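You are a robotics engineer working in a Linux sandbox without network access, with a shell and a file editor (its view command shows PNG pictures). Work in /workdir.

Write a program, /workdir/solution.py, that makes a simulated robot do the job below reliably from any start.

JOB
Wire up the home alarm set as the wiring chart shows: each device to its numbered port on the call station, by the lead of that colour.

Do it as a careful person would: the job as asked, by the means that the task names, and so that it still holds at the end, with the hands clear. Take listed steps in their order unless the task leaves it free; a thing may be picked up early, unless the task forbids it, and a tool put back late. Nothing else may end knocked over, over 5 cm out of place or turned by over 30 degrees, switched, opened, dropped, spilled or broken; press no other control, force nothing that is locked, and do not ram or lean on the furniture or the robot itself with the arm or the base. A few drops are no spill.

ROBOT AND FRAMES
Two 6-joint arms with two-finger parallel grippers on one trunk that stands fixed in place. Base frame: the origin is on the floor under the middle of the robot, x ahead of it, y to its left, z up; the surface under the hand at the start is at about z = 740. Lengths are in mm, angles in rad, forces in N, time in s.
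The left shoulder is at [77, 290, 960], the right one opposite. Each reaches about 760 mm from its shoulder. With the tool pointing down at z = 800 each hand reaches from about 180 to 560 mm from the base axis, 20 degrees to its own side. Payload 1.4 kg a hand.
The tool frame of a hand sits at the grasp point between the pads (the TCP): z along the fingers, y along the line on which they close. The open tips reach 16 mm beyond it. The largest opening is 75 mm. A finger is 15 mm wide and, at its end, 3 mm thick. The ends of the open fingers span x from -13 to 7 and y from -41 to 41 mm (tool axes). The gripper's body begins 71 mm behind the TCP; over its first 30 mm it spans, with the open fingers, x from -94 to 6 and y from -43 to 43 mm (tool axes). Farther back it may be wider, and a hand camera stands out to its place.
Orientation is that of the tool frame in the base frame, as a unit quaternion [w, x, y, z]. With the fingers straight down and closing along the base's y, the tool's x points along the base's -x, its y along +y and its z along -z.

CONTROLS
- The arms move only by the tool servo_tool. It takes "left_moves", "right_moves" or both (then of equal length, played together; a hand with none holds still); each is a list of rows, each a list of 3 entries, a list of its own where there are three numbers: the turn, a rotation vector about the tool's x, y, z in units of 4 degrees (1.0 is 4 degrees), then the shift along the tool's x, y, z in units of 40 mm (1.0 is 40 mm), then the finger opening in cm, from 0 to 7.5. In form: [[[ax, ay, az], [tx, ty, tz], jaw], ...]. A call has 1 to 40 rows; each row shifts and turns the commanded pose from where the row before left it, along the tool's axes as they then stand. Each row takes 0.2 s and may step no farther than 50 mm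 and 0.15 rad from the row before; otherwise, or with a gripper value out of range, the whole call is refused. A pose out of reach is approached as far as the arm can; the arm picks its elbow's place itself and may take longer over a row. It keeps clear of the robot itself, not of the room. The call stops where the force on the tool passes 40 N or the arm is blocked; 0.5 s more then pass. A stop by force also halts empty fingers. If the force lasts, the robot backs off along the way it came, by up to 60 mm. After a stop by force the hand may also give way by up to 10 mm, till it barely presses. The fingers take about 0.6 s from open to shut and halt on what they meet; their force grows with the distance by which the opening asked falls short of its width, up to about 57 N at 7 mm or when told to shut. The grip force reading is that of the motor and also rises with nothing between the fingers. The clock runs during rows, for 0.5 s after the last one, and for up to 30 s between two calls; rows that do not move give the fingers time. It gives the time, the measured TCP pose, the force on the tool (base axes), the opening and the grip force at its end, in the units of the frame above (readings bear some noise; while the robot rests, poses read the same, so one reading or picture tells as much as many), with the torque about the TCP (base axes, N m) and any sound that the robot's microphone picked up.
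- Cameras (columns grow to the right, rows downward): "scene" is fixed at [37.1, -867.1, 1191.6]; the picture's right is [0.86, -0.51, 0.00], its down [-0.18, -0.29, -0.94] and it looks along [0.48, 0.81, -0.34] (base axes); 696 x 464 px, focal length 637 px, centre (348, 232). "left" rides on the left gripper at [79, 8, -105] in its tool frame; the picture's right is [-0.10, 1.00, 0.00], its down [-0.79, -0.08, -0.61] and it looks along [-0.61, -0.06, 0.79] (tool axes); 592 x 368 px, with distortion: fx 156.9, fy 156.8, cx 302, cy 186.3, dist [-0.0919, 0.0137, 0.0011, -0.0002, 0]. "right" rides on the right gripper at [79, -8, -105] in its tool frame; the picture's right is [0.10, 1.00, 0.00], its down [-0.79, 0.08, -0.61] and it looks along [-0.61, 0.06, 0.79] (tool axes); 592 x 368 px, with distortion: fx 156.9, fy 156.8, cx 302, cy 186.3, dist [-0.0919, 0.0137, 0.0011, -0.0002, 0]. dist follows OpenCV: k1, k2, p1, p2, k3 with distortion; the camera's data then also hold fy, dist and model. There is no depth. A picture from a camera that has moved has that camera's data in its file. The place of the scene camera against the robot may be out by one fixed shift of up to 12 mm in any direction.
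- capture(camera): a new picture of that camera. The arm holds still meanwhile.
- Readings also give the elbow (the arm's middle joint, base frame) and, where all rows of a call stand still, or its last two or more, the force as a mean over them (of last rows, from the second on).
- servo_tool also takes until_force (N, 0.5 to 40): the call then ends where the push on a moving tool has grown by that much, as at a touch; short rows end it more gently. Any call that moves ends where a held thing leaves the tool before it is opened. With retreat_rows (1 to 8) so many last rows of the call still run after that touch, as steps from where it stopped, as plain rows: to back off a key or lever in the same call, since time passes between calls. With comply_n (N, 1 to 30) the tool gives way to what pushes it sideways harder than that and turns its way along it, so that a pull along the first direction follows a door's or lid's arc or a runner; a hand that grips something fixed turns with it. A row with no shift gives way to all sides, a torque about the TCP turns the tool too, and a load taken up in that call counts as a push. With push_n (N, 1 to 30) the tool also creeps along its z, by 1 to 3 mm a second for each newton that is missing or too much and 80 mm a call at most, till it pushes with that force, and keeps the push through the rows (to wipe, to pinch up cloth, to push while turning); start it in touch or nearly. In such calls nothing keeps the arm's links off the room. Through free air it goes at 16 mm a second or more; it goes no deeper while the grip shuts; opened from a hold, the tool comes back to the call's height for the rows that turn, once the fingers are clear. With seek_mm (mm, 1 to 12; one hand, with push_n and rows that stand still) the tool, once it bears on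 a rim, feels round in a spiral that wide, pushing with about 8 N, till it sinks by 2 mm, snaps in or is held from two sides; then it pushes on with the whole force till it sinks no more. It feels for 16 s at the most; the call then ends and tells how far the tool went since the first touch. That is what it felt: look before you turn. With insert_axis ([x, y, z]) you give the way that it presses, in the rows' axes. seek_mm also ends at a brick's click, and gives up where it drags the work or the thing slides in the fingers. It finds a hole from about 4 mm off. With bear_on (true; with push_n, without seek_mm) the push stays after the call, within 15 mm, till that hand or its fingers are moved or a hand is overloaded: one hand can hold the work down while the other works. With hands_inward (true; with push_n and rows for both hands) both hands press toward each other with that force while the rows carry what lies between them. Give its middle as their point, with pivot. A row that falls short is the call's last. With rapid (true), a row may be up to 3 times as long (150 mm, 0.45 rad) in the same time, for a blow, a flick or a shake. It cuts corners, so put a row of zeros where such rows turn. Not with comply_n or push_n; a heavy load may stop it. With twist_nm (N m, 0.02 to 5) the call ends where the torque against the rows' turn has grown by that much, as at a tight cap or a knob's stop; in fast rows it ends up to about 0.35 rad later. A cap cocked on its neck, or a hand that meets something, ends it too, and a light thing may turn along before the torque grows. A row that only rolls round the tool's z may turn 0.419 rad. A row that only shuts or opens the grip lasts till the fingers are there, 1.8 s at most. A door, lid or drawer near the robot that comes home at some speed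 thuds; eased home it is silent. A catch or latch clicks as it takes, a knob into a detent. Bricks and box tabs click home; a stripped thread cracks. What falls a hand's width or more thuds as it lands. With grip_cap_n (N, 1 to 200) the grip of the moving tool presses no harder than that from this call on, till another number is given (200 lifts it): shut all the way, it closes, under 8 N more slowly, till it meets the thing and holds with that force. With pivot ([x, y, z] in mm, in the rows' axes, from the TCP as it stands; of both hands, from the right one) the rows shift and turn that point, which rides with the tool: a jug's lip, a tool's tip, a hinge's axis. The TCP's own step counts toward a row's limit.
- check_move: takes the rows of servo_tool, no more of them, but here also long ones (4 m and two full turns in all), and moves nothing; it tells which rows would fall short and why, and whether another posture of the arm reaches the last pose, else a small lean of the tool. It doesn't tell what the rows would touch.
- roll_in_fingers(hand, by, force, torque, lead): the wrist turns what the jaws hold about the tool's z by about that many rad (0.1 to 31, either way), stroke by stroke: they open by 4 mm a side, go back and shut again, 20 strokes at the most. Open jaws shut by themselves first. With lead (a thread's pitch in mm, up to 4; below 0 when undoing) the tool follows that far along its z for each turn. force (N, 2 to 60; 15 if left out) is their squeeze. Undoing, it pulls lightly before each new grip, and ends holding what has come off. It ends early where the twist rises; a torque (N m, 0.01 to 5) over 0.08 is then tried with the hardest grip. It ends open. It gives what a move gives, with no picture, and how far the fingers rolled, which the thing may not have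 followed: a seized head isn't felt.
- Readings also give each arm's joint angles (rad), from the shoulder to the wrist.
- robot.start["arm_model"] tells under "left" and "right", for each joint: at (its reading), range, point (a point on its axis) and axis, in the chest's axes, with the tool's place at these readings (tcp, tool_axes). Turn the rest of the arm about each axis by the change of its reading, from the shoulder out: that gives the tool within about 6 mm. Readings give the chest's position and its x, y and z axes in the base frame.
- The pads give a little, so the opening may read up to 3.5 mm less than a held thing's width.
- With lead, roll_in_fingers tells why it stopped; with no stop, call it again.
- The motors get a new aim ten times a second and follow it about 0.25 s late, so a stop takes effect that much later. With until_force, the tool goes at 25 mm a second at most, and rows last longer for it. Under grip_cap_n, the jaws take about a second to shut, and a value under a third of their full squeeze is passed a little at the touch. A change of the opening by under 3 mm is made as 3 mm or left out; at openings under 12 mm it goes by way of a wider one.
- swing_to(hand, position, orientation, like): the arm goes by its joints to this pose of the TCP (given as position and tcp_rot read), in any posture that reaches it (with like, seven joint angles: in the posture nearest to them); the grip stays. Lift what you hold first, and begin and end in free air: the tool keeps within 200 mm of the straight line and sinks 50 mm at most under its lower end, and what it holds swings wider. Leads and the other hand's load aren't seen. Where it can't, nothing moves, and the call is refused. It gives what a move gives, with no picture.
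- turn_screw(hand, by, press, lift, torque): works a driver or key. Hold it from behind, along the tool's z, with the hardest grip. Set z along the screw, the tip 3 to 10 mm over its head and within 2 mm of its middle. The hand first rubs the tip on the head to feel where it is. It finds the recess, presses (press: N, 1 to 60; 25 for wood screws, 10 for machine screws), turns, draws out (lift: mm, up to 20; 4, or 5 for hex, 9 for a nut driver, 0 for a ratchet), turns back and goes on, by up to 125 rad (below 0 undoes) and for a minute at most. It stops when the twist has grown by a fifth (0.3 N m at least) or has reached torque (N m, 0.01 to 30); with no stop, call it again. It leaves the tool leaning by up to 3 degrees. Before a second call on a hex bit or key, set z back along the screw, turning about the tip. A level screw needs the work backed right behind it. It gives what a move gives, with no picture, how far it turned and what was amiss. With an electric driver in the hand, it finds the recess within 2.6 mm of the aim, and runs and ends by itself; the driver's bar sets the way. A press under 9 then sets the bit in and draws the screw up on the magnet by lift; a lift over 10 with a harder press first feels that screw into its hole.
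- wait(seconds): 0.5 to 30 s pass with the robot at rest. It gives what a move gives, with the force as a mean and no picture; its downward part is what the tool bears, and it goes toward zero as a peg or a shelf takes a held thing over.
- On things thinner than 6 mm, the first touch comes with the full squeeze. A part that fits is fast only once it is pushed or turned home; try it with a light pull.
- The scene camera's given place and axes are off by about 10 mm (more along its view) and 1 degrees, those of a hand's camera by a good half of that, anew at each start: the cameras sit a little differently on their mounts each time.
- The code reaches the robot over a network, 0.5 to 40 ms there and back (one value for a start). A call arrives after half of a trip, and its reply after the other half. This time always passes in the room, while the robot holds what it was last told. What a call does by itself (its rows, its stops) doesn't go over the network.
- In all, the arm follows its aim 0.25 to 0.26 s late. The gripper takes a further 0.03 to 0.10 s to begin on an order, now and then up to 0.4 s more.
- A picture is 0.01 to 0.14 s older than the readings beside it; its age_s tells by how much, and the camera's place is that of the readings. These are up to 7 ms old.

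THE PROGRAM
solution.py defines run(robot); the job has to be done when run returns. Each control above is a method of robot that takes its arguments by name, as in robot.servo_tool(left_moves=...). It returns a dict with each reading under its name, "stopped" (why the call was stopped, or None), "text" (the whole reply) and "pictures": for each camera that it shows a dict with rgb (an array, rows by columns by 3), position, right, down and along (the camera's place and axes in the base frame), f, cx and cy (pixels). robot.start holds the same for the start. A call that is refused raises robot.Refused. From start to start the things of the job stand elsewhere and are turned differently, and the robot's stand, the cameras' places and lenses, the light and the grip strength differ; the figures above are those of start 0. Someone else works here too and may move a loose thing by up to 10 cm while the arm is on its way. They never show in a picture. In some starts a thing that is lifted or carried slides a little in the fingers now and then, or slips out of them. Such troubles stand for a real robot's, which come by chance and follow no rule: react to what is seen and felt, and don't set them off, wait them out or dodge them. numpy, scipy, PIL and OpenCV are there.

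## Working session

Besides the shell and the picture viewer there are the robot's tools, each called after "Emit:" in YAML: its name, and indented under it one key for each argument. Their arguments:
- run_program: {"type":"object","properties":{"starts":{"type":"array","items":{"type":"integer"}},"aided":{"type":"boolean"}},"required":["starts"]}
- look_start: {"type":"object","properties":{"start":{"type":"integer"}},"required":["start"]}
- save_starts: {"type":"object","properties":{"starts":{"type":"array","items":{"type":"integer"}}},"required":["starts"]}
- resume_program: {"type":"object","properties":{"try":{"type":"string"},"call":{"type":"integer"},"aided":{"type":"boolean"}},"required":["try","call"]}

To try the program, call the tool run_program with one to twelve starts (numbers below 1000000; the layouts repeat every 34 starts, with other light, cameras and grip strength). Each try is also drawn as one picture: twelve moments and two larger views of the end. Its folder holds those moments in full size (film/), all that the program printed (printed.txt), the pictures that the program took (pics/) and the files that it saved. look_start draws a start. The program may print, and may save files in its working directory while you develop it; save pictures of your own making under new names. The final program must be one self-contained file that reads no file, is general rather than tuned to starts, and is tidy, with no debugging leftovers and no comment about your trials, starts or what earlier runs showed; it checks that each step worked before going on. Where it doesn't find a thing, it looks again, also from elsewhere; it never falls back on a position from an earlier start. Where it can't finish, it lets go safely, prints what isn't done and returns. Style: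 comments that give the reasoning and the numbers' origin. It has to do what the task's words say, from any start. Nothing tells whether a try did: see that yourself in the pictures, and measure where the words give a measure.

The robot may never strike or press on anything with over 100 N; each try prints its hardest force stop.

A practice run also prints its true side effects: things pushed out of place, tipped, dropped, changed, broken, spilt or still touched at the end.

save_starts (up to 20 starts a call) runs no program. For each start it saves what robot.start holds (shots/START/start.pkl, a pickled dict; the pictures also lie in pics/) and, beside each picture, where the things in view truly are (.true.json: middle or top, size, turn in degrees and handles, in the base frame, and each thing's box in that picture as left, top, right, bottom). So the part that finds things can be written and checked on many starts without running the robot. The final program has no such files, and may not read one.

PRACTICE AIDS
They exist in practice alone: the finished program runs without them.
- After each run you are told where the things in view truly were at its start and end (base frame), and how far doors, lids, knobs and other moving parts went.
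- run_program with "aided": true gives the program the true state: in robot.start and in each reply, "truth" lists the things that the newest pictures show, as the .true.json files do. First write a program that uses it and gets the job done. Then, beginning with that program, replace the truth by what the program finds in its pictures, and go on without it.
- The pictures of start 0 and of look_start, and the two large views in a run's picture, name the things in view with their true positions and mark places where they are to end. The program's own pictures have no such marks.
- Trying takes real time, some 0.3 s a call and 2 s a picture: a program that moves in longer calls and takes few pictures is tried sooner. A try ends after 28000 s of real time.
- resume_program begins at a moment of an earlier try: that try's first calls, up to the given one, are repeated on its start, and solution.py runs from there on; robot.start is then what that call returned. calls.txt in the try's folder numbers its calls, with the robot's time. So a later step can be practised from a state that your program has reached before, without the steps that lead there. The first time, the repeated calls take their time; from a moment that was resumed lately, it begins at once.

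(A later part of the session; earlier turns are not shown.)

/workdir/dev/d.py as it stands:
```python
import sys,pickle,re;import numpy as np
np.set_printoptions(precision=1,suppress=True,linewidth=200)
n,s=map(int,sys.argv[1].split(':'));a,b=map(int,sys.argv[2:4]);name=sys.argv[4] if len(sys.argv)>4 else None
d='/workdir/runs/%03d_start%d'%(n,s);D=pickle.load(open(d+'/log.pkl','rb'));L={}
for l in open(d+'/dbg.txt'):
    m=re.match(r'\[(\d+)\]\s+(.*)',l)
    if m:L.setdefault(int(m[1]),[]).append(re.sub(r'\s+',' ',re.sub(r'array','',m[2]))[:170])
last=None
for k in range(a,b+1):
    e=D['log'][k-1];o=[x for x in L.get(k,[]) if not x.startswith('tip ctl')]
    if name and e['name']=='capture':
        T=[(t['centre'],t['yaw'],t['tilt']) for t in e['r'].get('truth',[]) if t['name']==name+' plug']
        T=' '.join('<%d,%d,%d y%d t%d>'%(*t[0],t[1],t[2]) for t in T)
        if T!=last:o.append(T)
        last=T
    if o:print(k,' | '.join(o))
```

```bash
cd /workdir; cat src/40_leads.py
```

```text
# ------------------------------------------------------------------ the leads

# Hue (degrees), tolerance and saturation of each lead, with the table taken as grey.
# Yellow's tolerance is narrow because wood lies at hues up to 35.
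COLOURS = {"red": (2, 13, 0.66), "yellow": (46, 11, 0.68), "green": (130, 40, 0.52), "blue": (225, 25, 0.6)}

# A plug along its axis, from the middle of its round body: the cord's sleeve behind, the pin ahead.
BODY_RADIUS, BODY_HALF, SLEEVE, PIN, CORD_RADIUS = 6.0, 14.0, 10.0, 14.0, 2.0
# A lead is traced in steps of 5 mm from the front of a plug's body. So many steps lead
# to the plug's end, and so many to the middle of the 340 mm cord.
PLUG_END, MIDDLE = 8, 41


class Plug:
    def __init__(self, middle, heading, pitch=0.0):
        self.middle, self.heading, self.pitch = np.array(middle, float), wrap(heading), pitch

    @property
    def axis(self):
        return np.cos(np.radians(self.pitch)) * ahead(self.heading) + np.sin(np.radians(self.pitch)) * UP

    def at(self, along):
        return self.middle + along * self.axis


def tint(view, colour):
    """Per pixel: how much of a lead's colour it has (in proportion to the share that the lead
    covers), and how pure that is (1 on the lead, whatever the shade)."""
    if colour not in view.tints:
        x, y = np.mgrid[-200:-10:8.0, -300:300:8.0]
        points = np.stack([x, y + np.clip(view.pose[0][1], -250, 150), 0 * x], -1)
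        table = view.sample(view.rgb, points)[view.shows(view.project(points))]
        if len(table) < 50:
            table = view.rgb[:len(view.rgb) // 2].reshape(-1, 3)
        white = np.median(table[table.min(1) >= np.percentile(table.min(1), 40)], 0)
        # The window's light is bluer than the lamp's, so white may differ by a tenth from place to place.
        local = (cv2.medianBlur(np.uint8(view.rgb), 41) + 1.0) / white
        local = np.clip(local / local.mean(2, keepdims=True), 0.9, 1.1)
        image = cv2.GaussianBlur(np.float32(view.rgb / white / local), (0, 0), 0.5)
        hue, saturation, value = cv2.split(cv2.cvtColor(image, cv2.COLOR_RGB2HSV))
        wanted, tolerance, full = COLOURS[colour]
        amount = saturation * value * np.clip(2.5 - 2.5 * np.abs(wrap(hue - wanted)) / tolerance, 0, 1)
        view.tints[colour] = amount, np.clip(amount / np.maximum(value, 0.3) / full, 0, 1)
    return view.tints[colour]


def table_grid(step, z):
    x, y = np.mgrid[-250:340:step, -515:560:step]
    return np.stack([x, y, np.full_like(x, z)], -1)


def likeness(view, colour, middles, axes):
    """How well plugs with these middles and axes (n by 3) explain the picture, up to 1: a body
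    of the lead's colour, bare beside and before it, and the thinner sleeve behind it."""
    across = np.cross(axes, middles - view.pose[0])
    across /= np.linalg.norm(across, axis=1)[:, None]

    def purity(along, aside):
        along, aside = (np.ravel(a)[:, None] for a in np.meshgrid(along, aside))
        points = middles[:, None] + along * axes[:, None] + aside * across[:, None]
        return view.sample(tint(view, colour)[1], points)

    body = np.sort(purity([-10, -3, 3, 10], [-3, 3]), 1)[:, :7].mean(1)
    left, right = purity([-10, 0, 10], [11]).mean(1), purity([-10, 0, 10], [-11]).mean(1)
    # Seen at a slant, the body's ends cover more of the line that it lies on.
    sight = middles - view.pose[0]
    sight /= np.linalg.norm(sight, axis=1)[:, None]
    cosine = np.abs(np.sum(sight * axes, 1))
    cover = (BODY_RADIUS * cosine / np.sqrt(1.001 - cosine ** 2))[:, None] * axes
    middles = middles + cover
    before = purity([19, 23], [-2, 2]).mean(1)
    middles = middles - 2 * cover
    sleeve, bare = purity([-19, -23], [0]).mean(1), purity([-21], [-7, 7]).mean(1)
    return (body - 0.6 * np.minimum(left, right) - 0.25 * np.maximum(left, right)
            - 0.4 * before - 0.3 * bare - 0.5 * np.maximum(0, 0.75 * body - sleeve))


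def find_plugs(view, colour, near=None):
    """Plugs of a colour that lie on the table, the likeliest first; with `near`, only
    those within 25 mm of that point."""
    grid = table_grid(2.5, BODY_RADIUS)
    usable = np.linalg.norm(grid - view.pose[0], axis=2) < 2.6 * view.pose[0][2] + 60
    usable &= (grid[..., 0] < -8) | (np.abs(grid[..., 1]) > 270)  # not on the board
    if near is not None:
        usable &= np.linalg.norm(grid - near, axis=2) < 25
    thick = cv2.erode(view.sample(tint(view, colour)[1], grid), np.ones((3, 3)))
    spots = grid[usable & (thick > 0.4)]
    spots = spots[::1 + len(spots) // 2000]
    if not len(spots):
        return []
    headings = np.arange(0, 360, 12.0)
    scores = np.array([likeness(view, colour, spots, np.tile(ahead(h), (len(spots), 1))) for h in headings])
    plugs = []
    while scores.max() > 0.3 and len(plugs) < 4:
        turn, spot = np.unravel_index(scores.argmax(), scores.shape)
        plug = fit_plug([view], colour, Plug(spots[spot], headings[turn]), np.diag([4, 4, 0, 10, 0]))
        plug.score = likeness(view, colour, plug.middle[None], plug.axis[None])[0]
        offset = spots - plug.middle
        scores[:, (np.abs(offset @ plug.axis) < 26) & (np.abs(np.cross(offset, plug.axis)[:, 2]) < 9)] = 0
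        scores[:, np.linalg.norm(spots - spots[spot], axis=1) < 6] = 0
        if plug.score > 0.4:
            plugs.append(plug)
    return sorted(plugs, key=lambda plug: -plug.score)


def outline_distance(view, plug, pixels, back, front):
    """How far pixels lie outside the outline of a cone on the plug's axis, whose ends
    are given as (place along the axis, radius)."""
    across = ahead(plug.heading + 90)
    angles = np.linspace(0, 2 * np.pi, 20, endpoint=False)[:, None]
    ring = 1.01 * (np.cos(angles) * across + np.sin(angles) * np.cross(plug.axis, across))
    corners = view.project(np.vstack([plug.at(along) + radius * ring for along, radius in (back, front)]))
    corners = corners[cv2.convexHull(corners.astype(np.float32), returnPoints=False).ravel()]
    edges = np.roll(corners, -1, 0) - corners
    normals = edges[:, ::-1] * [1, -1] / (np.linalg.norm(edges, axis=1)[:, None] + 1e-9)
    return (pixels @ normals.T - np.sum(corners * normals, 1)).max(1)


def fit_plug(views, colour, guess, doubts):
    """Shift and turn a plug till its outline fits the pictures. Each row of `doubts` is a way in
    which the guess may be off, by about that much: x, y, z, heading and pitch."""
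    doubts = np.array([row for row in doubts if np.any(row)], float)
    body = (-BODY_HALF, BODY_RADIUS), (BODY_HALF, BODY_RADIUS)
    back = (-BODY_HALF, BODY_RADIUS), (0.05 - BODY_HALF, BODY_RADIUS)
    sleeve = (-BODY_HALF - SLEEVE, 3.4), (-BODY_HALF, 3.8)
    cord = (-BODY_HALF - SLEEVE - 12, 4.0), (-BODY_HALF - SLEEVE, 2.5)

    def changed(amounts):
        change = amounts @ doubts
        return Plug(guess.middle + change[:3], guess.heading + change[3], guess.pitch + change[4])

    def misfit(amounts):
        plug, parts = changed(amounts), [amounts]
        for view, pixels, seen in patches:
            on_body, on_back, on_sleeve = (ndtr(-outline_distance(view, plug, pixels, *part))
                                           for part in (body, back, sleeve))
            covered = np.maximum(on_body, on_sleeve)
            # The light may change evenly across the plug, and its back and sleeve have their own shades.
            facing = plug.axis @ (plug.middle - view.pose[0]) > 0
            shades = np.c_[covered[:, None] * np.c_[np.ones(len(pixels)), (pixels - pixels.mean(0)) / 10],
                           facing * on_back * (1 - on_sleeve), on_sleeve]
            shades, usual = np.vstack([shades, 0.5 * np.eye(5)]), np.r_[seen, 0.5, 0, 0, -0.15, 0]
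            parts.append((shades @ np.linalg.lstsq(shades, usual, rcond=None)[0] - usual) / 0.2)
        return np.concatenate(parts)

    amounts = np.zeros(len(doubts))
    for _ in range(2):
        plug, patches = changed(amounts), []
        for view in views:
            middle = np.rint(view.project(plug.middle)).astype(int)
            pixels = np.mgrid[-45:46, -45:46].reshape(2, -1).T + middle
            pixels = pixels[view.shows(pixels, 0)]
            distance = outline_distance(view, plug, pixels, *body)
            keep = (distance < 4) & (outline_distance(view, plug, pixels, *cord) > 1)
            pixels, distance = pixels[keep], distance[keep]
            seen = tint(view, colour)[0][pixels[:, 1], pixels[:, 0]]
            if np.sum(distance < 0) > 10:
                patches.append((view, pixels, seen / max(np.percentile(seen[distance < 0], 70), 0.05)))
        amounts = least_squares(misfit, amounts, loss="soft_l1", x_scale=0.3, max_nfev=15, ftol=1e-3).x
    return changed(amounts)


def purity_at(views, colour, points):
    """The purest that a colour shows at a grid of points in any of the views."""
    return np.max([view.sample(tint(view, colour)[1], points) for view in views], 0)


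def trace_cord(views, colour, plug):
    """Points 5 mm apart along a plug and its cord, as far as that shows and a little
    past the lead's middle at most. A beam search keeps the ways with most colour and least bending."""
    paths = np.array([[plug.at(-along) for along in range(-15, 30, 5)]])
    paths[0, -1, 2] = CORD_RADIUS
    headings, scores = np.radians([plug.heading + 180]), np.zeros(1)
    turns = np.radians([-24, -14, -6, 0, 6, 14, 24])
    for _ in range(MIDDLE - 3):
        angles = headings[:, None] + turns
        points = paths[:, -1:] + 5 * np.stack([np.cos(angles), np.sin(angles), 0 * angles], -1)
        totals = (scores[:, None] + purity_at(views, colour, points) - 2 * turns ** 2).ravel()
        points, angles, order = points.reshape(-1, 3), angles.ravel(), np.argsort(-totals)
        alike = np.rint(np.c_[points[order, :2] / 1.5, angles[order] / 0.15])
        kept = order[np.sort(np.unique(alike, axis=0, return_index=True)[1])[:150]]
        paths = np.concatenate([paths[kept // len(turns)], points[kept, None]], 1)
        headings, scores = angles[kept], totals[kept]
    shown = np.cumsum(purity_at(views, colour, paths[:1])[0] - 0.25)
    return paths[0, :shown.argmax() + 1]
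```

```bash
cd /workdir; sed -n 1,235p src/50_job.py
```

```text
# ------------------------------------------------------------------ the job

# The wiring chart, under the hand on whose side each lead and its sockets are. The device comes
# first: it is nearer to the lead, so the lead's other end stays out on free table.
WIRING = {"left": [("red", "smoke"), ("red", "port 1"), ("green", "door"), ("green", "port 2")],
          "right": [("yellow", "gas"), ("yellow", "port 4"), ("blue", "help"), ("blue", "port 3")]}

# At this tilt the gripper's nose clears the gas alarm, and the camera still clears the table.
TILT = 45.0
LEVEL = tool_axes(0, TILT)
FORWARD, LEFT = ahead(0), ahead(90)
JAW = 30.0  # the opening round a plug: 9 mm to spare a side, and clear of the next plug
NARROW_JAW = 21.0  # as much to spare round a cord, and half of it round a plug in a tight place
HOME_GAP = 3.5  # a plug that only rests on its catch stands 6 mm proud; pictures tell it to 2 mm


def pose_at(x, y, z, heading, tilt):
    return np.array([x, y, z], float), tool_axes(heading, tilt)


def grasp_pose(plug, z):
    """The fingers take the back of the body, so that they stay clear of the socket's face."""
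    return pose_at(*plug.at(-13)[:2], z, plug.heading, TILT)


def bend(plug):
    """By how many degrees a plug's cord turns to the left on its way to the lead's middle."""
    steps = np.diff(plug.cord[:MIDDLE], axis=0)
    headings = np.degrees(np.unwrap(np.arctan2(steps[:, 1], steps[:, 0])))
    return headings[-3:].mean() - headings[0]


def in_front(plugs):
    """Whether these plugs lie before the board rather than beside it."""
    return max(plug.middle[0] for plug in plugs) < 25


def cluttered(views, plug, k, heading, jaw):
    """Whether anything but that stretch of lead lies where the fingers come down round point k of a cord."""
    along, aside = np.mgrid[-12:13:2.0, -jaw / 2 - 5:jaw / 2 + 6:2.0]
    points = np.r_[plug.cord[k, :2], 3] + along[..., None] * ahead(heading) + aside[..., None] * ahead(heading + 90)
    own = np.arange(len(plug.cord))[max(0, k - 8):k + 9]
    widths = np.where(own < PLUG_END, BODY_RADIUS, CORD_RADIUS) + 5.5  # with the picture's blur
    foreign = np.all(np.linalg.norm(points[:, :, None] - plug.cord[own], axis=3) > widths, 2)
    return any(np.sum((purity_at(views, colour, points) > 0.4) & (foreign | (colour != plug.colour))) > 3
               for colour in COLOURS)


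class Fitter:
    """One hand at work. `filled` is shared by both: the colour of the plug in each socket that has one."""

    def __init__(self, robot, side, filled):
        self.hand, self.filled = Hand(robot, side), filled
        self.troubles = (Trouble, robot.Refused)
        self.knows_board, self.taken_at = False, None
        # Sockets that a plug was brought to, where it was heard to snap, and where it was then seen home.
        self.begun, self.snapped, self.home = set(), set(), set()

    def pose(self, x, y, z, heading, tilt):
        """A pose given for the left hand, mirrored for the right one."""
        return pose_at(x, self.hand.sign * y, z, self.hand.sign * heading, tilt)

    def sockets_of(self, colour):
        return [SOCKETS[socket] for socket, there in self.filled.items() if there == colour]

    def park(self):
        position, tool = self.pose(-200, 380, 230, 0, 10)
        try:
            self.hand.travel((position - [0, self.hand.state[1], 0], tool), step=40)
        except self.troubles as trouble:
            print(f"{trouble}; it only rises")
            dbg('TROUBLE', trouble)
            self.hand.rise(position[2])

    def find_board(self):
        """Find the board, then look at it from several postures, so that the joints' errors show."""
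        hand = self.hand
        for place in ((-140, 70, 125, 0, 40), (-170, 20, 140, 0, 35), (-150, 150, 150, -15, 30), (-130, 0, 110, 5, 45)):
            hand.move(self.pose(*place), jaw=40, step=40)
            if hand.look(search=True).marks:
                break
        else:
            raise Trouble(f"the {hand.side} hand's camera does not find the alarm set")
        for place in ((-100, 50, 95, 15, 45), (-130, 190, 110, -25, 35)):
            hand.move(self.pose(*place), step=40)
            hand.look()
        for place in ((-170, 100, 90, -10, 5), (-150, 30, 80, 0, 5), (-160, 180, 80, -20, 0)):
            hand.move(self.pose(*place), step=40)
            if hand.learn_seat(hand.look()):
                break
        self.knows_board = True
        dbg('board', hand.side, hand.state[:3], np.degrees(hand.state[3]), hand.state[13:16])

    # ---- finding a lead

    def survey(self, colour, least_views):
        """The lead's loose plugs, each with its cord, and the views that were taken."""
        seated = [np.array([-BODY_HALF, y, SOCKET_Z]) for y in self.sockets_of(colour)]
        loose, views, found, plugs = 2 - len(seated), [], [], []
        for place in ((-100, 280, 130, 0, 0), (10, 380, 150, 0, 15), (-110, 130, 120, 0, 0),
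                      (-70, 390, 120, 10, 5), (60, 420, 110, 0, 25), (-150, 240, 100, 15, 0)):
            if not self.hand.can_hold(self.pose(*place), 75):
                continue
            self.hand.travel(self.pose(*place), jaw=75, step=40)
            view = self.hand.look()
            views.append(view)
            found += [plug for plug in find_plugs(view, colour)
                      if all(np.linalg.norm(view.project(plug.middle) - view.project(s)) > 12 for s in seated)]
            plugs = []
            for plug in sorted(found, key=lambda plug: -plug.score):
                plug.colour, plug.cord = colour, trace_cord(views, colour, plug)
                if len(plug.cord) > PLUG_END + 7 and all(np.linalg.norm(plug.middle - p.middle) > 12 for p in plugs):
                    plugs.append(plug)
            sure = [plug for plug in plugs if plug.score > 0.6]
            if sure and len(views) >= max(least_views, 1 if len(sure) >= loose else 2):
                plugs = sure
                break
        dbg('survey', colour, len(views), [(p.middle[:2].round(), round(p.heading), round(float(p.score), 2), len(p.cord)) for p in plugs])
        if not plugs:
            raise Trouble(f"no loose {colour} plug is in sight")
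        return sorted(plugs[:loose], key=self.outerness), views

    def outerness(self, plug):
        """Less for the plug on the board's side of a lead: its cord bends outward. Taken first,
        it leaves the lead uncrossed. A degree of bend counts as 2 mm of place."""
        return self.hand.sign * (2 * bend(plug) + plug.middle[1])

    def handy(self, plug, views, jaw):
        """Whether a plug can be taken as it lies, for a socket."""
        return (abs(plug.heading) < 100 and not cluttered(views, plug, 5, plug.heading, jaw)
                and self.hand.can_hold(grasp_pose(plug, 18), jaw)
                and self.hand.can_visit([grasp_pose(plug, 120), grasp_pose(plug, 18)], jaw))

    # ---- taking hold

    def close_on(self, position, tool):
        """Lower the open fingers onto the table, which they meet with the TCP 17 mm over it, and shut
        them there. A short move may end 2 to 4 mm off, so it is repeated till it ends well."""
        hand = self.hand
        high, near, down = ((np.r_[position[:2], z], tool) for z in (45, 28, 14.5))
        for _ in range(3):
            hand.move(high, near, step=12)
            hand.look()
            hand.move(down, step=4, touching=True)
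            miss = hand.pose[0] - down[0]
            dbg('down', miss, hand.force)
            if np.linalg.norm(miss[:2]) < 4.5 and miss[2] < 5.5:
                hand.send([hand.q + hand.bias] * 2)  # tips that bear on the table may stick on it
                return hand.grip(0)
        raise Trouble(f"the {hand.side} hand's fingers do not get down to the table")

    def pick(self, plug, jaw):
        """Take a plug from the table. Returns where it is in the hand's level frame."""
        hand, colour = self.hand, plug.colour
        # From this high the camera looks down on the plug at 45 degrees, with the wrist as it will grasp.
        hand.travel(grasp_pose(plug, 120), jaw=jaw)
        view = hand.look()
        again = [p for p in find_plugs(view, colour, plug.middle)
                 if np.linalg.norm(p.middle - plug.middle) < 15 and abs(wrap(p.heading - plug.heading)) < 25]
        dbg('hover', len(view.marks), [((p.middle - plug.middle)[:2], round(wrap(p.heading - plug.heading)), round(float(p.score), 2)) for p in again])
        if not again:
            raise Trouble(f"the {colour} plug is no longer where it was seen")
        plug = again[0]
        self.close_on(*grasp_pose(plug, 0))
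        if not 8 < hand.width < 13:
            raise Trouble(f"the fingers missed the {colour} plug")
        self.taken_at = grasp_pose(plug, 22)
        hand.look()
        position, tool = hand.pose
        frame = tool @ LEVEL.T
        held = Plug((plug.middle - position) @ frame * [1, 0, 1], 0, np.degrees(np.arcsin((plug.axis @ frame)[2])))
        dbg('held', held.middle, held.pitch, hand.width)
        hand.rise(82)
        return held

    def free_spot(self, colour, views, attempt):
        """The y of a place before the board that is free of other leads: just beyond the board's
        end, or a hand's length beside the plug that is already in, since the cord will swing the
        loose one round to point away from that. Each attempt tries another distance."""
        tied, sign = self.sockets_of(colour), self.hand.sign
        spots = tied[0] + sign * np.arange(60, 210, 20) if tied else sign * np.arange(230, 410, 20)
        liked = (tied[0] + sign * 175 if tied else sign * 330) + sign * 25 * (0, 1, -1)[attempt % 3]
        x, y = np.mgrid[-120:-30:3.0, -60:60:3.0]

        def cost(spot):
            points = np.stack([x, y + spot, 0 * x], -1)
            crowd = sum(np.sum(purity_at(views, other, points) > 0.4) for other in COLOURS if other != colour)
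            return 5 * crowd + abs(spot - liked)

        return min(spots, key=cost)

    def plan_tow(self, plugs, views, attempt):
        """The best way to tow a lead that the arm can go: the plug, the number of the point on its
        cord, the opening, the pose to take it in, and the poses to drag it by."""
        hand, colour = self.hand, plugs[0].colour
        tied, spot = self.sockets_of(colour), self.free_spot(colour, views, attempt)
        # A tied lead is taken at its plug. A loose one is taken 12 cm from its end, so that both plugs
        # follow, or at 8 cm if they only have to be parted. Each attempt varies this a little.
        parting = not tied and in_front(plugs)
        best = (PLUG_END - 1 if tied else 17 if parting else 25) + (0, 2, -2)[attempt % 3]

        @functools.cache
        def grasp(n, k, tilt, skew):
            plug, jaw = plugs[n], JAW if k < PLUG_END else NARROW_JAW
            way = plug.cord[k - 1] - plug.cord[k + 1]
            heading = np.degrees(np.arctan2(way[1], way[0])) + skew
            tool = tool_axes(heading, tilt)
            # The fingers' end meets the cord: its middle if they are upright, else its lower corner.
            pose = np.r_[(plug.cord[k] - tool @ [min(7, tilt / 3), 0, 16])[:2], 18], tool
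            return pose, heading, jaw, hand.can_hold(pose, jaw), cluttered(views, plug, k, heading, jaw)

        def cost(choice):
            """In steps along the cord. `share` is how much of the turn toward the board the hand makes."""
            n, k, tilt, skew, share, aside, crowded = choice
            toward_other = 0 if tied else max(0, share * plugs[n].heading * np.sign(bend(plugs[n])))
            return (abs(k - best) + n + abs(tilt - 10) / 5 + abs(skew) / 10 + 50 * crowded + toward_other / 8
                    + (1 - share) * (1 + abs(plugs[n].heading) / 3) + (50 - aside) / 4)

        # The plugs of a loose lead trail close together; a last step aside parts them.
        choices = itertools.product(range(len(plugs)), range(1, MIDDLE + 2, 2), (-10, 0, 10, 25, 42),
                                    (0, -25, 25, 180, 155, -155), (1, 0.5, 0), (0,) if tied else (50, 0), (0, 1))
        for n, k, tilt, skew, share, aside, crowded in sorted(choices, key=cost):
            plug = plugs[n]
            if k > len(plug.cord) - 5:
                continue
            pose, heading, jaw, possible, clutter = grasp(n, k, tilt, skew)
            if not possible or clutter != crowded:
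                continue
            turn = rot(UP * np.radians(-share * plug.heading))
            # Farther back the table ends, or the arm would meet the robot's trunk.
            x = max(-68 + turn[0] @ (pose[0] - plug.middle), -215, 285 - hand.state[0])
            y = spot + turn[1] @ (pose[0] - (plug.middle if tied else plug.cord[:MIDDLE][-1]))
            y = pose[0][1] if parting and aside else y
```

```bash
cd /workdir; sed -n 236,470p src/50_job.py; cat dev/harness.py
```

```text
            if tied and np.hypot(x, y - tied[0]) > 0.75 * 5 * (2 * MIDDLE - k):
                continue  # the cord would be taut
            way = [pose_at(*place, heading - share * plug.heading, min(tilt, 15))
                   for place in ((x + 20, y, 53), (x, y + aside * np.sign(bend(plug)), 23))]
            if hand.can_hold(way[1], jaw) and hand.can_visit([raised(pose, 70), pose, raised(pose, 34), *way], jaw):
                dbg('tow', colour, n, k, tilt, skew, share, aside, crowded, pose[0], way[1][0])
                return plug, k, jaw, pose, way
        raise Trouble(f"the {colour} lead cannot be taken anywhere")

    def tow(self, plugs, views, attempt):
        """Drag a lead till its loose plugs lie on free table, pointing at the board."""
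        hand = self.hand
        plug, k, jaw, pose, way = self.plan_tow(plugs, views, attempt)
        hand.travel(raised(pose, 70), raised(pose, 37), jaw=jaw)
        across = np.arange(-12, 12.1, 1.0)[:, None] * pose[1][:, 1]
        shown = purity_at([hand.look()], plug.colour, plug.cord[k - 1:k + 2] + across[:, None]).mean(1)
        dbg('cord', shown.max(), np.average(across, 0, shown ** 4 + 1e-9))
        if shown.max() < 0.4:
            raise Trouble(f"the {plug.colour} cord is no longer where it was seen")
        self.close_on(pose[0] + np.average(across, 0, shown ** 4), pose[1])
        dbg('cord width', hand.width)
        hand.rise(52)
        hand.travel(*way, step=12)
        hand.look()  # DEV
        hand.grip(jaw)
        hand.rise(85)

    def fetch(self, colour, attempt):
        """Take one of a lead's loose plugs. If they lie badly, tow the lead instead and return None."""
        plugs, views = self.survey(colour, 1 + attempt // 2)
        # From beside the board, a loose lead's other end would be drawn round the board's corner.
        if self.sockets_of(colour) or in_front(plugs) or attempt > 3:
            for plug, jaw in itertools.product(plugs, (JAW, NARROW_JAW)):
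                if self.handy(plug, views, jaw):
                    dbg('handy', plugs.index(plug), jaw)
                    return self.pick(plug, jaw)
        self.tow(plugs, views, attempt)
        return None

    # ---- plugging in

    def sunk(self, socket, held, depth, up=0.0):
        """The pose at which the held plug is level, with its pin that deep in a socket."""
        tool = tool_axes(0, TILT - held.pitch)
        return np.array([depth, SOCKETS[socket], SOCKET_Z + up]) - tool @ (held.at(BODY_HALF + PIN) @ LEVEL), tool

    def tip(self, socket, held):
        position, tool = self.hand.pose
        return position + tool @ (held.at(BODY_HALF + PIN) @ LEVEL) - [0, SOCKETS[socket], SOCKET_Z]

    def push(self, socket, held, most, rows):
        """Push a plug into a socket with a force, or what the wrist can give, and ease off again. The
        soft joints are wound up by as much as that force bends them. A few newtons across the pin jam
        it, and friction hides them, so the force is swept to and fro: sideways, and along the fingers,
        which costs the wrist nothing."""
        hand = self.hand
        pose, point = self.sunk(socket, held, 10), held.middle @ LEVEL
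        q = hand.joints_for(pose, hand.q)[0]
        # The robot calls itself blocked when a wrist joint lags by 0.52 rad.
        force = min(most, 0.49 / np.abs(hand.winding(q, point, FORWARD)).max())
        ramp = [share * FORWARD for share in np.linspace(0.05, 1, int(force / 4) + 2)[:-1]]
        swept = [FORWARD + (0.08 + 0.23 * np.sin(2 * angle)) * pose[1][:, 2] + 0.13 * np.sin(3 * angle) * LEFT
                 for angle in np.linspace(0, 2 * np.pi, rows)]
        hand.send([q + hand.bias + hand.winding(q, point, force * way) for way in ramp[1:] + swept + ramp[::-1]])
        dbg('pushed', most, force, self.tip(socket, held), hand.force, "snap" in hand.heard)

    def caught(self, socket, held):
        """Whether the pin is in its hole: then it doesn't follow a step aside, which pulls with 1.5 N."""
        before = self.tip(socket, held)
        position, tool = self.hand.pose
        self.hand.move((position + 14 * self.hand.sign * LEFT, tool), step=4, touching=True)
        dbg('caught', before, self.tip(socket, held) - before)
        return np.linalg.norm((self.tip(socket, held) - before)[:2]) < 5

    def aim(self, socket, held, up, depths):
        """Near a socket step by step, till a picture has the pin 4 mm before it and in line."""
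        for depth in (*depths, -4, -4, -4, -4):
            self.hand.move(self.sunk(socket, held, depth, up), step=3)
            dbg('tip  ctl', self.tip(socket, held) - [depth, 0, up])
            view = self.hand.look()
            dbg('tip', self.tip(socket, held), self.hand.width, len(view.marks))
            if depth == -4 and np.abs(self.tip(socket, held)[1:] - [0, up]).max() < 1.2:
                return

    def enter(self, socket, held):
        """Bring the pin into a socket, up to its catch."""
        hand = self.hand
        hand.travel(self.sunk(socket, held, -45, 45), self.sunk(socket, held, -22, 2), step=22)
        hand.look()
        # The soft wrist lets a pin that meets the face slide down it, so it is aimed a little high.
        for up, depths in ((1.7, (-14, -9)), (-1.5, (-8,)), (4.0, (-8,))):
            self.aim(socket, held, up, depths)
            dbg('AIMED', socket, self.tip(socket, held))
            hand.move(self.sunk(socket, held, 6, up), step=2.5, touching=True)
            dbg('tip', self.tip(socket, held), hand.force)
            self.push(socket, held, 9, 13)
            if self.caught(socket, held):
                return
            dbg('MISS', self.tip(socket, held))
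            hand.move(self.sunk(socket, held, -13, up), step=5)
        raise Trouble(f"the plug does not go into the {socket} socket")

    def push_home(self, socket, held):
        """Push till the plug snaps in, which takes 22 to 25 N, but twice at most; then let it go."""
        hand = self.hand
        hand.heard = ""
        for _ in range(2):
            self.push(socket, held, 26, 25)
            if "snap" in hand.heard:
                self.snapped.add(socket)
                break
            if not self.caught(socket, held):
                raise Trouble(f"the pin has missed the {socket} socket")
        self.taken_at = None
        hand.relax()
        hand.grip(JAW)
        hand.move(raised(hand.pose, 45, -15), step=12)

    def regrip(self, socket, gap):
        """Take hold of a plug that stands proud of its socket. Up here the camera clears the table
        with the fingers 9 degrees flatter, and so the wrist can push a fifth harder."""
        hand, held = self.hand, Plug([13.5, 0, -9], 0, -9)
        pose = self.sunk(socket, held, PIN - gap)
        hand.travel(raised(pose, 45, -15), raised(pose, 18, -5), jaw=JAW)
        hand.look()
        hand.move(pose, step=4)
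        hand.grip(0)
        if not 8 < hand.width < 13:
            raise Trouble(f"the fingers missed the plug in the {socket} socket")
        return held

    def inspect(self, colour, socket):
        """Look, from two places if need be, whether a plug is in a socket. Returns how much pin shows."""
        hand, y = self.hand, SOCKETS[socket]
        self.home.discard(socket)
        gap = None
        poses = [self.pose(-60, hand.sign * y + aside, 95, heading, tilt)
                 for aside, heading, tilt in ((45, -25, 25), (10, -5, 10), (60, -35, 35), (25, -15, 35))]
        for pose in itertools.islice((pose for pose in poses if hand.can_visit([pose], 75)), 2):
            hand.travel(pose, jaw=75)
            view = hand.look()
            guess = Plug([-BODY_HALF - 3, y, SOCKET_Z], 0)
            across = np.cross(guess.middle - view.pose[0], FORWARD)
            plug = fit_plug([view], colour, guess, [[6, 0, 0, 0, 0], [*across / np.linalg.norm(across), 0, 0]])
            score = likeness(view, colour, plug.middle[None], plug.axis[None])[0]
            dbg('gap', socket, plug.middle - [-BODY_HALF, y, SOCKET_Z], score, len(view.marks))
            if score > 0.35:
                self.filled[socket], gap = colour, -BODY_HALF - plug.middle[0]
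                if gap < HOME_GAP or socket not in self.snapped:
                    break
        if gap is None:
            self.filled.pop(socket, None)
            self.snapped.discard(socket)
        elif gap < HOME_GAP and socket in self.snapped:
            self.home.add(socket)
        return gap

    def let_go(self):
        """After any trouble: stop pressing, lay a held plug back where it lay, and rise."""
        hand, taken_at = self.hand, self.taken_at
        self.taken_at = None
        try:
            hand.relax()
            if taken_at and hand.width > 6:
                if hand.pose[0][0] > -60 and abs(hand.pose[0][1]) < 250:
                    hand.move(raised(hand.pose, 0, -25), step=8)  # the pin may be in a socket
                hand.rise(85)
                hand.travel(raised(taken_at, 60), taken_at, step=20)
        except self.troubles as trouble:
            print(f"{trouble}; letting go where it is")
        hand.grip(max(hand.jaw, JAW))
        hand.rise(85)

    def connect(self, colour, socket, attempts):
        """See to it that a plug of this colour is fully home in a socket. True if it already was."""
        due = socket in self.begun
        for attempt in attempts:
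            try:
                gap = self.inspect(colour, socket) if due else None
                if socket in self.home or attempt == attempts[-1]:
                    return socket in self.home and attempt == attempts[0]
                # A plug in its socket, and its cord, which comes down to the table over 100 mm.
                self.hand.blocks = np.vstack([BLOCKS, *([-90, 0, SOCKETS[s] - 8, SOCKETS[s] + 8, 41]
                                                        for s in self.filled if s != socket)])
                due = gap is not None
                held = self.regrip(socket, gap) if due else self.fetch(colour, attempt)
                if held is None:
                    continue
                self.begun.add(socket)
                if not due:
                    due = True
                    self.enter(socket, held)
                self.push_home(socket, held)
            except self.troubles as trouble:
                print(f"{trouble}; trying again")
                dbg('TROUBLE', trouble)
                self.let_go()
        return False

    def work(self, attempts):
        """Go over this hand's sockets and park. True if all were found home, with nothing to do."""
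        found_home = False
        try:
            if not self.knows_board:
                self.find_board()
            found_home = all([self.connect(colour, socket, attempts) for colour, socket in WIRING[self.hand.side]])
        except self.troubles as trouble:
            print(trouble)
            dbg('TROUBLE', trouble)
        self.park()
        return found_home


def run(robot):
    filled = {}
    fitters = [Fitter(robot, side, filled) for side in WIRING]
    try:
        fitters[1].park()
        # Later work may disturb earlier plugs, so rounds go on till one finds nothing to do.
        for first in range(0, 24, 8):
            if all([fitter.work(range(first, first + 8)) for fitter in fitters]):
                break
    except robot.Refused as refusal:
        print(f"The robot will not move on: {refusal}")
    undone = [f"{colour} plug in {socket}" for fitter in fitters for colour, socket in WIRING[fitter.hand.side]
              if socket not in fitter.home]
    print("Not done: " + ", ".join(undone) if undone else "All eight plugs are home.")


# ------------------------------------------------------------------ DEV harness
import pickle, time, traceback
np.set_printoptions(suppress=True, linewidth=200, precision=1)
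LOG = []
DBG = open('dbg.txt', 'w')
def dbg(*a):
    print(f"[{len(LOG)}]", *[round(float(x), 2) if isinstance(x, (float, np.floating)) else x for x in a], file=DBG, flush=True)

import builtins
SAID=set()
def print(*a,**k):
    if k or a not in SAID: builtins.print(*a,**k)
    if not k: SAID.add(a)
class Proxy:
    def __init__(s, robot):
        s.robot, s.start, s.Refused = robot, robot.start, robot.Refused
    def __getattr__(s, name):
        def call(**kw):
            e = dict(name=name, kw=kw); LOG.append(e)
            try:
                r = getattr(s.robot, name)(**kw)
            except s.Refused as x:
                e['refused'] = str(x); raise
            e['r'] = {k: v for k, v in r.items() if k != 'pictures'}
            e['r']['pictures'] = {c: {k: v for k, v in p.items() if k != 'rgb'} for c, p in (r.get('pictures') or {}).items()}
            if r.get('stopped') or 'heard' in r.get('text', '') or 'click' in r.get('text', '') or 'thud' in r.get('text', ''):
                dbg('  !', name, r.get('stopped'), '|', ' '.join(l for l in r['text'].split('\n') if not l.startswith(('left', 'right', 'chest', 'time', 'stopped'))))
            return r
        return call

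_run = run
def run(robot):
    t = time.process_time()
    try:
        _run(Proxy(robot))
    except Exception:
        dbg(traceback.format_exc()); print('CRASH', traceback.format_exc().splitlines()[-1])
    finally:
        dbg('cpu', round(time.process_time() - t))
        pickle.dump(dict(start=robot.start, log=LOG, extra=globals().get('EXTRA')), open('log.pkl', 'wb'))
```

```bash
cd /workdir; ls dev; cat dev/sum.py; cat dev/t_aim2.py; python dev/sum.py 28 | head -80
```

```text
ALL.pkl
FR.pkl
GAP.pkl
LAG.pkl
SV.pkl
V.pkl
V2.pkl
V3.pkl
aim.py
aimall.py
ba.py
base.py
boot.py
col.py
d.py
fricfit.py
fricfit2.py
geo.py
harness.py
kinfit.py
kinfit2.py
lag.py
lagfit.py
lay.py
laydraw.py
m.py
mkviews.py
mont.py
plot.py
r.py
replay.py
snap.py
sum.py
t_aim.py
t_aim2.py
t_blk2.py
t_block.py
t_box.py
t_cal.py
t_caught.py
t_close.py
t_cord.py
t_find.py
t_gap.py
t_gap2.py
t_held.py
t_home.py
t_lean.py
t_moved.py
t_noise.py
t_plug.py
t_pur.py
t_stiff.py
t_touch.py
t_tow.py
t_tow2.py
t_tow3.py
t_tows.py
t_track.py
tips.py
top.py
import sys,glob,re,pickle;import numpy as np
ALL=pickle.load(open('/workdir/dev/ALL.pkl','rb'))
n=int(sys.argv[1]);C=[];Dn=[];T=[]
for d in sorted(glob.glob('/workdir/runs/%03d_*'%n),key=lambda d:int(d.split('start')[1])):
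    try:t=open(d+'/dbg.txt').read()
    except: print(d,'no dbg');continue
    ev=[]
    for l in t.splitlines():
        m=re.match(r'\[(\d+)\]\s+(.*)',l)
        if not m: ev+=[l[-150:]] if "Error" in l or "Trouble:" in l else [];continue
        k,b=m.groups()
        if b.startswith('tow'): ev.append(f'{k}:tow {b.split()[1][0]}')
        elif b.startswith('handy') and b!='handy 0 30.0': ev.append(f'{k}:{b[:10]}')
        elif b.startswith('MISS'): ev.append(f'{k}:MISS')
        elif b.startswith('TROUBLE'): ev.append(f'{k}:<{b[8:]}>')
        elif b.startswith('pushed') and not b.startswith('pushed 9'): ev.append('S' if b.endswith('True') else f'{k}:no')
        elif b.startswith('down'): Dn.append([float(x) for x in b.split('[')[1].split(']')[0].split()])
        elif b.startswith('gap'):
            g=-float(b.split('[')[1].split()[0])
            if g>3 or float(b.split(']')[1].split()[0])<0.6: ev.append(f'{k}:gap{g:.1f}/{b.split("]")[1].split()[0]}')
        elif b.startswith('!') and 'None' not in b[:22]: ev.append(f'{k}:stop({"blocked" if "blocked" in b else "force" if "force" in b else b[:90]})')
        elif b.startswith('!') and 'thud' in b: ev.append(f'{k}:thud')
        elif b.startswith('tip  ctl'): C.append([float(x) for x in b.split('[')[1].strip(' ]').split()])
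        elif b.startswith('cpu'): ev.append(f'({k} calls)')
    seen={};ev=[e for e in ev if "<" not in e or seen.setdefault(e.split(":",1)[1],[]).append(1) or len(seen[e.split(":",1)[1]])<3];print(d.split("start")[1]+":",*ev)
if C: C=np.array(C);print('ctl mean',C.mean(0).round(1),'sd',C.std(0).round(1),'max',np.abs(C).max(0))
if Dn: Dn=np.array(Dn);print('down mean',Dn.mean(0).round(1),'sd',Dn.std(0).round(1),'bad',np.sum((np.hypot(Dn[:,0],Dn[:,1])>4.5)|(Dn[:,2]>5.5)),'of',len(Dn))
import sys,glob,re,pickle;import numpy as np
np.set_printoptions(precision=1,suppress=True,linewidth=200)
SOCK={"door": 238.0, "smoke": 150.0, "port 1": 66.0, "port 2": 22.0,"port 3": -22.0, "port 4": -66.0, "gas": -137.8, "help": -224.6}
A=[]
for n in map(int,sys.argv[1:]):
  for d in sorted(glob.glob('/workdir/runs/%03d_*'%n)):
    D=pickle.load(open(d+'/log.pkl','rb'));L=open(d+'/dbg.txt').read().splitlines()
    fin=[t for e in D['log'][-30:] for t in e.get('r',{}).get('truth',[]) if t['name']=='yellow plug' and t['centre'][2]>770]
    fx=fin[-1]['centre'][0]+12;fy=50*round((min(t['centre'][1] for t in fin)+138)/50);fx=475 if fx<500 else 525
    for i,l in enumerate(L):
        m=re.match(r'\[(\d+)\] AIMED (.*) \[(.*)\]',l)
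        if not m:continue
        k=int(m[1]);est=np.array(m[3].split(),float)
        T=[t for t in D['log'][k-1]['r']['truth'] if 'plug' in t['name'] and abs(t['centre'][1]-fy-SOCK[m[2]])<9 and t['centre'][2]>765]
        if not T:continue
        t=T[0];c=np.array(t['centre'])-[fx-26,fy+SOCK[m[2]],774];miss=any('MISS' in x for x in L[i+1:i+5])
        a=[float(x) for x in re.findall(r'-?\d+\.\d*',L[i+1])][:3]
        pushes=[x for x in L[i+1:i+8] if 'pushed 26' in x]
        A.append([miss,*(c-est),*c[1:],t['tilt']-90,(t['yaw']+180)%180-90,*a,bool(pushes) and pushes[0].endswith('True')])
A=np.array(A,float);ok=A[A[:,0]==0]
print('n',len(A),'cols: miss, err xyz, true y z, tilt, yaw, entry est xyz, snap')
for p in (0,5,25,50,75,95,100):print(p,np.percentile(ok,p,axis=0))
print(A[A[:,0]==1]);print('no snap');print(ok[ok[:,-1]==0][:,1:-1])
49: S S 67:tow g S S S S 207:tow b 223:tow b S 289:MISS 301:MISS S (334 calls)
50: S S 71:tow g S S 150:tow y S 212:MISS S 230:tow b 269:no S S (323 calls)
51: S 43:tow r S 89:tow g 124:no 126:no 132:gap5.2/0.91 S 170:MISS 178:MISS 188:MISS 189:<the plug does not go into the port 2 socket> 197:gap2.7/0.0 199:gap3.2/-0.0 201:tow g S S 308:MISS S 326:tow b 365:no 367:no 373:gap5.7/1.0 S S (430 calls)
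52: 40:no 42:no 48:gap3.7/0.94 S S 98:tow g 133:no 135:no 141:gap5.6/0.81 S S 192:tow y S S 268:tow b 279:<the right hand's fingers do not get down to the table> 286:tow b 297:<the right hand's fingers do not get down to the table> 304:tow b 322:tow b 324:<the blue cord is no longer where it was seen> 335:<the blue plug is no longer where it was seen> 344:tow b 366:tow b 368:<the blue cord is no longer where it was seen> 375:tow b 384:tow b 399:stop(force) 399:<the right hand did not get to its place> 402:stop(force) 406:tow b 417:tow b 438:tow b 446:stop(force) 449:stop(force) 452:stop(force) 460:tow b 498:tow b 513:tow b 539:tow b 565:tow b 580:stop(force) 580:<the right hand did not get to its place> 595:tow b 620:tow b S 720:MISS 731:no 733:no 739:gap8.2/1.01 S (752 calls)
54: 11:tow r S S 83:tow g S S 190:no 192:no S S 240:tow b 277:no 279:no 285:gap5.6/0.95 S S (344 calls)
55: 13:tow r S S 85:tow g 99:handy 0 21 S S S S 228:tow b 242:handy 0 21 269:no 271:no S S 320:gap1.5/0.54 322:gap1.0/0.59 (336 calls)
56: S 59:MISS S 79:tow g 114:no 116:no 122:gap5.4/0.51 S 132:gap3.9/0.58 S 198:stop(blocked) 198:no 200:stop(blocked) 200:no 206:gap7.3/0.98 211:no 213:no 219:gap4.5/0.98 S S 261:tow b 300:no 302:no 308:gap6.8/1.0 S 340:MISS S 367:gap6.1/0.4 (381 calls)
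58: 32:no 34:no 40:gap3.5/0.99 45:no 47:no S 86:no 88:no 94:gap4.5/0.98 S 108:tow g 145:no 147:no 153:gap6.1/0.89 S S S S 260:tow b 295:no 297:no 303:gap6.7/1.0 308:no S 343:MISS S (376 calls)
ctl mean [-0.3  0.1 -0.2] sd [1.1 1.1 1.1] max [4.  3.9 4.4]
down mean [0.4 0.1 3.9] sd [2.1 1.2 2.2] bad 29 of 121
```

```bash
cd /workdir; python dev/t_aim2.py 28 | tail -30; cat dev/t_tow3.py; cat dev/r.py
```

```text
95 [0.  1.3 0.6 1.5 1.  3.  1.  0.  4.4 1.2 0.5 1. ]
100 [0.  2.2 0.7 1.9 1.  6.  2.  1.  5.4 2.2 1.3 1. ]
[[ 1.   1.8  0.2  1.3 -1.   2.   0.   0.   0.2 -0.1 -1.2  0. ]
 [ 1.   1.4 -0.3  1.4  0.  -1.   0.   0.   0.7 -3.1 -6.   0. ]
 [ 1.  -1.1  0.   1.3  0.   3.   1.   0.   2.  -0.6 -0.7  0. ]
 [ 1.  -5.5  0.2  0.5  1.   0.   0.   0.   4.8 -0.6  2.   0. ]
 [ 1.  -5.8  0.   0.   1.  -2.   0.   0.   6.8 -1.1 -0.4  0. ]
 [ 1.  -5.6 -0.2 -0.4  0.   4.   0.   0.   5.  -0.1  4.4  0. ]
 [ 1.  -2.7 -0.3  1.3  0.   2.   1.   0.   2.1 -0.1  0.5  0. ]
 [ 1.  -1.6 -0.7  2.2 -0.4  4.   0.   0.   2.7 -0.  -0.6  0. ]
 [ 1.  -2.8 -0.4  1.   0.   2.   0.   1.   4.2 -0.4 -0.4  0. ]
 [ 1.  -2.2  0.3  1.7  0.   3.   2.  -1.   3.5 -0.1 -1.6  0. ]
 [ 1.  -2.6 -0.4  0.6 -1.   1.   0.   0.   2.8 -0.8  1.   0. ]]
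no snap
[[ 0.7  0.   0.4 -0.4  1.   0.   0.   1.3 -0.3 -1.4]
 [-1.2  0.2  1.3  1.   3.   0.   0.   3.   0.4 -0.2]
 [-0.1 -0.4 -0.2 -1.4  2.   0.   0.   2.3 -0.9 -1.3]
 [ 0.5 -0.3  0.9  0.   2.   1.   0.   0.3  0.6 -1.7]
 [-1.4  0.1  0.4  0.   2.   0.   0.   4.  -0.2 -0.5]
 [-1.8 -0.6  1.2 -1.4  0.   0.   0.   3.6 -1.6 -1.8]
 [-0.4 -0.6  0.3 -0.2  3.   1.   0.   2.8 -0.3 -1.1]
 [ 0.5  0.2  0.9 -0.4  2.   0.   0.   0.4  0.7 -2.1]
 [ 0.3 -0.9  0.3 -1.4  2.   0.   0.   1.7 -2.8 -1.2]
 [-0.2  0.7  0.4  0.   3.   0.   0.   2.2  0.  -0.5]
 [ 0.6 -0.3  0.   0.8  2.   0.   0.   0.7 -1.7 -1.5]
 [-1.3 -0.1  1.   0.6  2.   0.   0.   2.3  1.4 -0.8]
 [ 1.1  0.6  0.4  1.   2.   0.   0.   1.9  0.3 -0.5]
 [-1.8  0.5  1.   1.   2.   0.   0.   3.2 -0.1 -0.2]
 [-0.5  0.   0.2  1.   3.   0.   0.   2.5 -1.3 -1.4]
 [ 0.2 -0.5  0.3 -0.4  2.   0.   0.   2.5  0.  -0.7]]
import sys;sys.path.insert(0,'dev')
from replay import *
S=load();np.set_printoptions(precision=0);S.dbg=lambda *a:print('   ',*a)
Fake.Refused=KeyError
ORDER=[('smoke','red'),('port 1','red'),('door','green'),('port 2','green'),('gas','yellow'),('port 4','yellow'),('help','blue'),('port 3','blue')]
cache={}
for a in sys.argv[1:]:
    n,s,call,nv,nf=map(int,a.split(':'));side='left' if nf<4 else 'right';colour=ORDER[nf][1];filled=dict(ORDER[:nf])
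    if (n,s,side) not in cache:
        D=loadrun(n,s);L=[]
        last=max(int(b.split(':')[2]) for b in sys.argv[1:] if b.startswith('%d:%d:'%(n,s)) and (int(b.split(':')[4])<4)==(nf<4))
        for H,v in looks(S,D,side):
            L.append((v,H.state.copy(),H.q.copy()))
            if v.e['num']>=last:break
        cache[n,s,side]=D,L
    D,L=cache[n,s,side];L=[l for l in L if l[0].e['num']<=call][-nv:]
    F=S.Fitter(Fake(D['start']),side,filled);H=F.hand;H.state,H.q=L[-1][1:]
    H.blocks=np.vstack([S.BLOCKS,*([-90,0,S.SOCKETS[x]-8,S.SOCKETS[x]+8,41] for x in filled)])
    H.travel=lambda *a,**k:None;it=iter([l[0] for l in L]*6);H.look=lambda:next(it)
    print(a);plugs,views=F.survey(colour,nv);t=time.time()
    print('    handy',[F.handy(p,views) for p in plugs])
    for att in (0,1):
        try:F.plan_tow(plugs,views,att)
        except S.Trouble as e:print('   ',e)
    print('    %.1f s'%(time.time()-t))
    if len(sys.argv)==2:
        plug=plugs[0]
        for k in range(1,len(plug.cord)-4,2):
            way=plug.cord[k-1]-plug.cord[k+1];h=np.degrees(np.arctan2(way[1],way[0]));o=[]
            for tilt in (0,25):
                for skew in (0,-25,25,180):
                    tool=S.tool_axes(h+skew,tilt);pose=np.r_[(plug.cord[k]-tool@[min(7,tilt/3),0,16])[:2],18],tool
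                    o.append('%2.0f%s%s%s'%(S.clearance(pose,22,H.blocks),'R' if H.joints_for(pose,H.q)[1] else '-','C' if S.cluttered(views,plug,k,h+skew,22) else ' ','c' if S.cluttered(views[-1:],plug,k,h+skew,22) else ' '))
            print(k,plug.cord[k][:2],round(h),*o)
import sys,pickle;import numpy as np
n,s=map(int,sys.argv[1].split(':'));side=sys.argv[2];D=pickle.load(open('/workdir/runs/%03d_start%d/log.pkl'%(n,s),'rb'))
for a in sys.argv[3:]:
  lo,hi=(list(map(int,a.split('-')))*2)[:2]
  for k in range(lo,hi+1):
    e=D['log'][k-1];r=e.get('r',{})
    if side+'_position' in r and e['name']!='capture':
        q=r[side+'_joint angles'];print(k,e['name'][:5],len(e['kw'].get(side+'_moves',[])),np.round(r[side+'_position']).astype(int),np.round(r[side+'_force']).astype(int),np.round(q[:2]+q[3:],2),'w',r[side+'_grip_width'],'STOP' if r['stopped'] else '','REACH' if 'reach' in r['text'] else '')
```

```bash
cd /workdir; python dev/d.py 28:51 140 192 green 2>&1 | cut -c1-170
```

```text
142 gap door [-1.6 0.9 -0.8] 0.86 5 | <420,381,746 y-57 t90> <463,238,774 y-90 t89>
144 survey green 1 [(([-57., 380.]), 34, 0.99, 47)] | handy 0 30.0
146 hover 0 [(([2.9, 4.7]), 1, 0.92)]
149 down [ 0.4 -1.9 2.1] [-3.8 -0.5 7.6]
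152 held [ 13.4 0. -11.1] -0.07 10.6 | <420,382,746 y-55 t90> <463,238,774 y-90 t89>
155 <420,23,774 y-90 t90> <463,238,774 y-90 t90>
157 tip [-13.3 -1.1 2.2] 10.6 12 | <430,21,776 y-90 t91> <463,238,774 y-90 t90>
159 tip [-10.1 1.4 1.3] 10.6 12 | <433,23,775 y-90 t90> <463,238,774 y-90 t90>
161 tip [-3.9 -0.6 0.3] 10.6 12 | <440,21,774 y-90 t90> <463,238,774 y-90 t90>
163 tip [-5.3 0.4 -2. ] 10.6 12 | <439,22,772 y-90 t90> <463,238,774 y-90 t90>
165 tip [-4.5 -0.5 -0.8] 10.6 12 | <439,22,773 y-90 t90> <463,238,774 y-90 t90>
167 tip [-5.5 0.8 -0.5] 10.6 12 | AIMED port 2 [-5.5 0.8 -0.5] | <438,23,774 y-90 t90> <463,238,774 y-90 t90>
168 tip [ 4.8 -0.6 2. ] [-5.3 3.5 1.4]
169 pushed 9 9 [ 5.2 -0.8 2.5] [-3.8 1.5 0.4] True
170 caught [ 5.2 -0.8 2.5] [-0.2 14.1 -1.5] | MISS [ 5. 13.4 1. ]
173 tip [-4.8 -1.6 2.8] 10.6 12 | <439,20,777 y-90 t91> <463,238,774 y-90 t90>
175 tip [-3.2 1. -2. ] 10.6 12 | AIMED port 2 [-3.2 1. -2. ] | <440,23,772 y-90 t90> <463,238,774 y-90 t90>
176 tip [ 6.8 -1.1 -0.4] [-3.9 3.5 2.2]
177 pushed 9 9 [8.3 0.2 0.5] [-3.1 1. -0.6] True
178 caught [8.3 0.2 0.5] [-2.3 14.3 -3.4] | MISS [ 6. 14.5 -2.9]
181 tip [-8.5 1.4 1.7] 10.6 12 | <435,23,776 y-90 t90> <463,238,774 y-89 t90>
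183 tip [-1.7 -2.5 7.2] 10.6 12 | <442,19,781 y-90 t91> <463,238,774 y-89 t90>
185 tip [-4.4 0.2 4.4] 10.6 12 | AIMED port 2 [-4.4 0.2 4.4] | <439,22,778 y-90 t90> <463,238,774 y-89 t90>
186 tip [ 5. -0.1 4.4] [-3.8 3.2 1.6]
187 pushed 9 9 [6.1 1. 5. ] [-3.4 1.2 2.7] True
188 caught [6.1 1. 5. ] [-1.6 14.6 -2. ] | MISS [ 4.5 15.6 3. ]
189 TROUBLE the plug does not go into the port 2 socket
```

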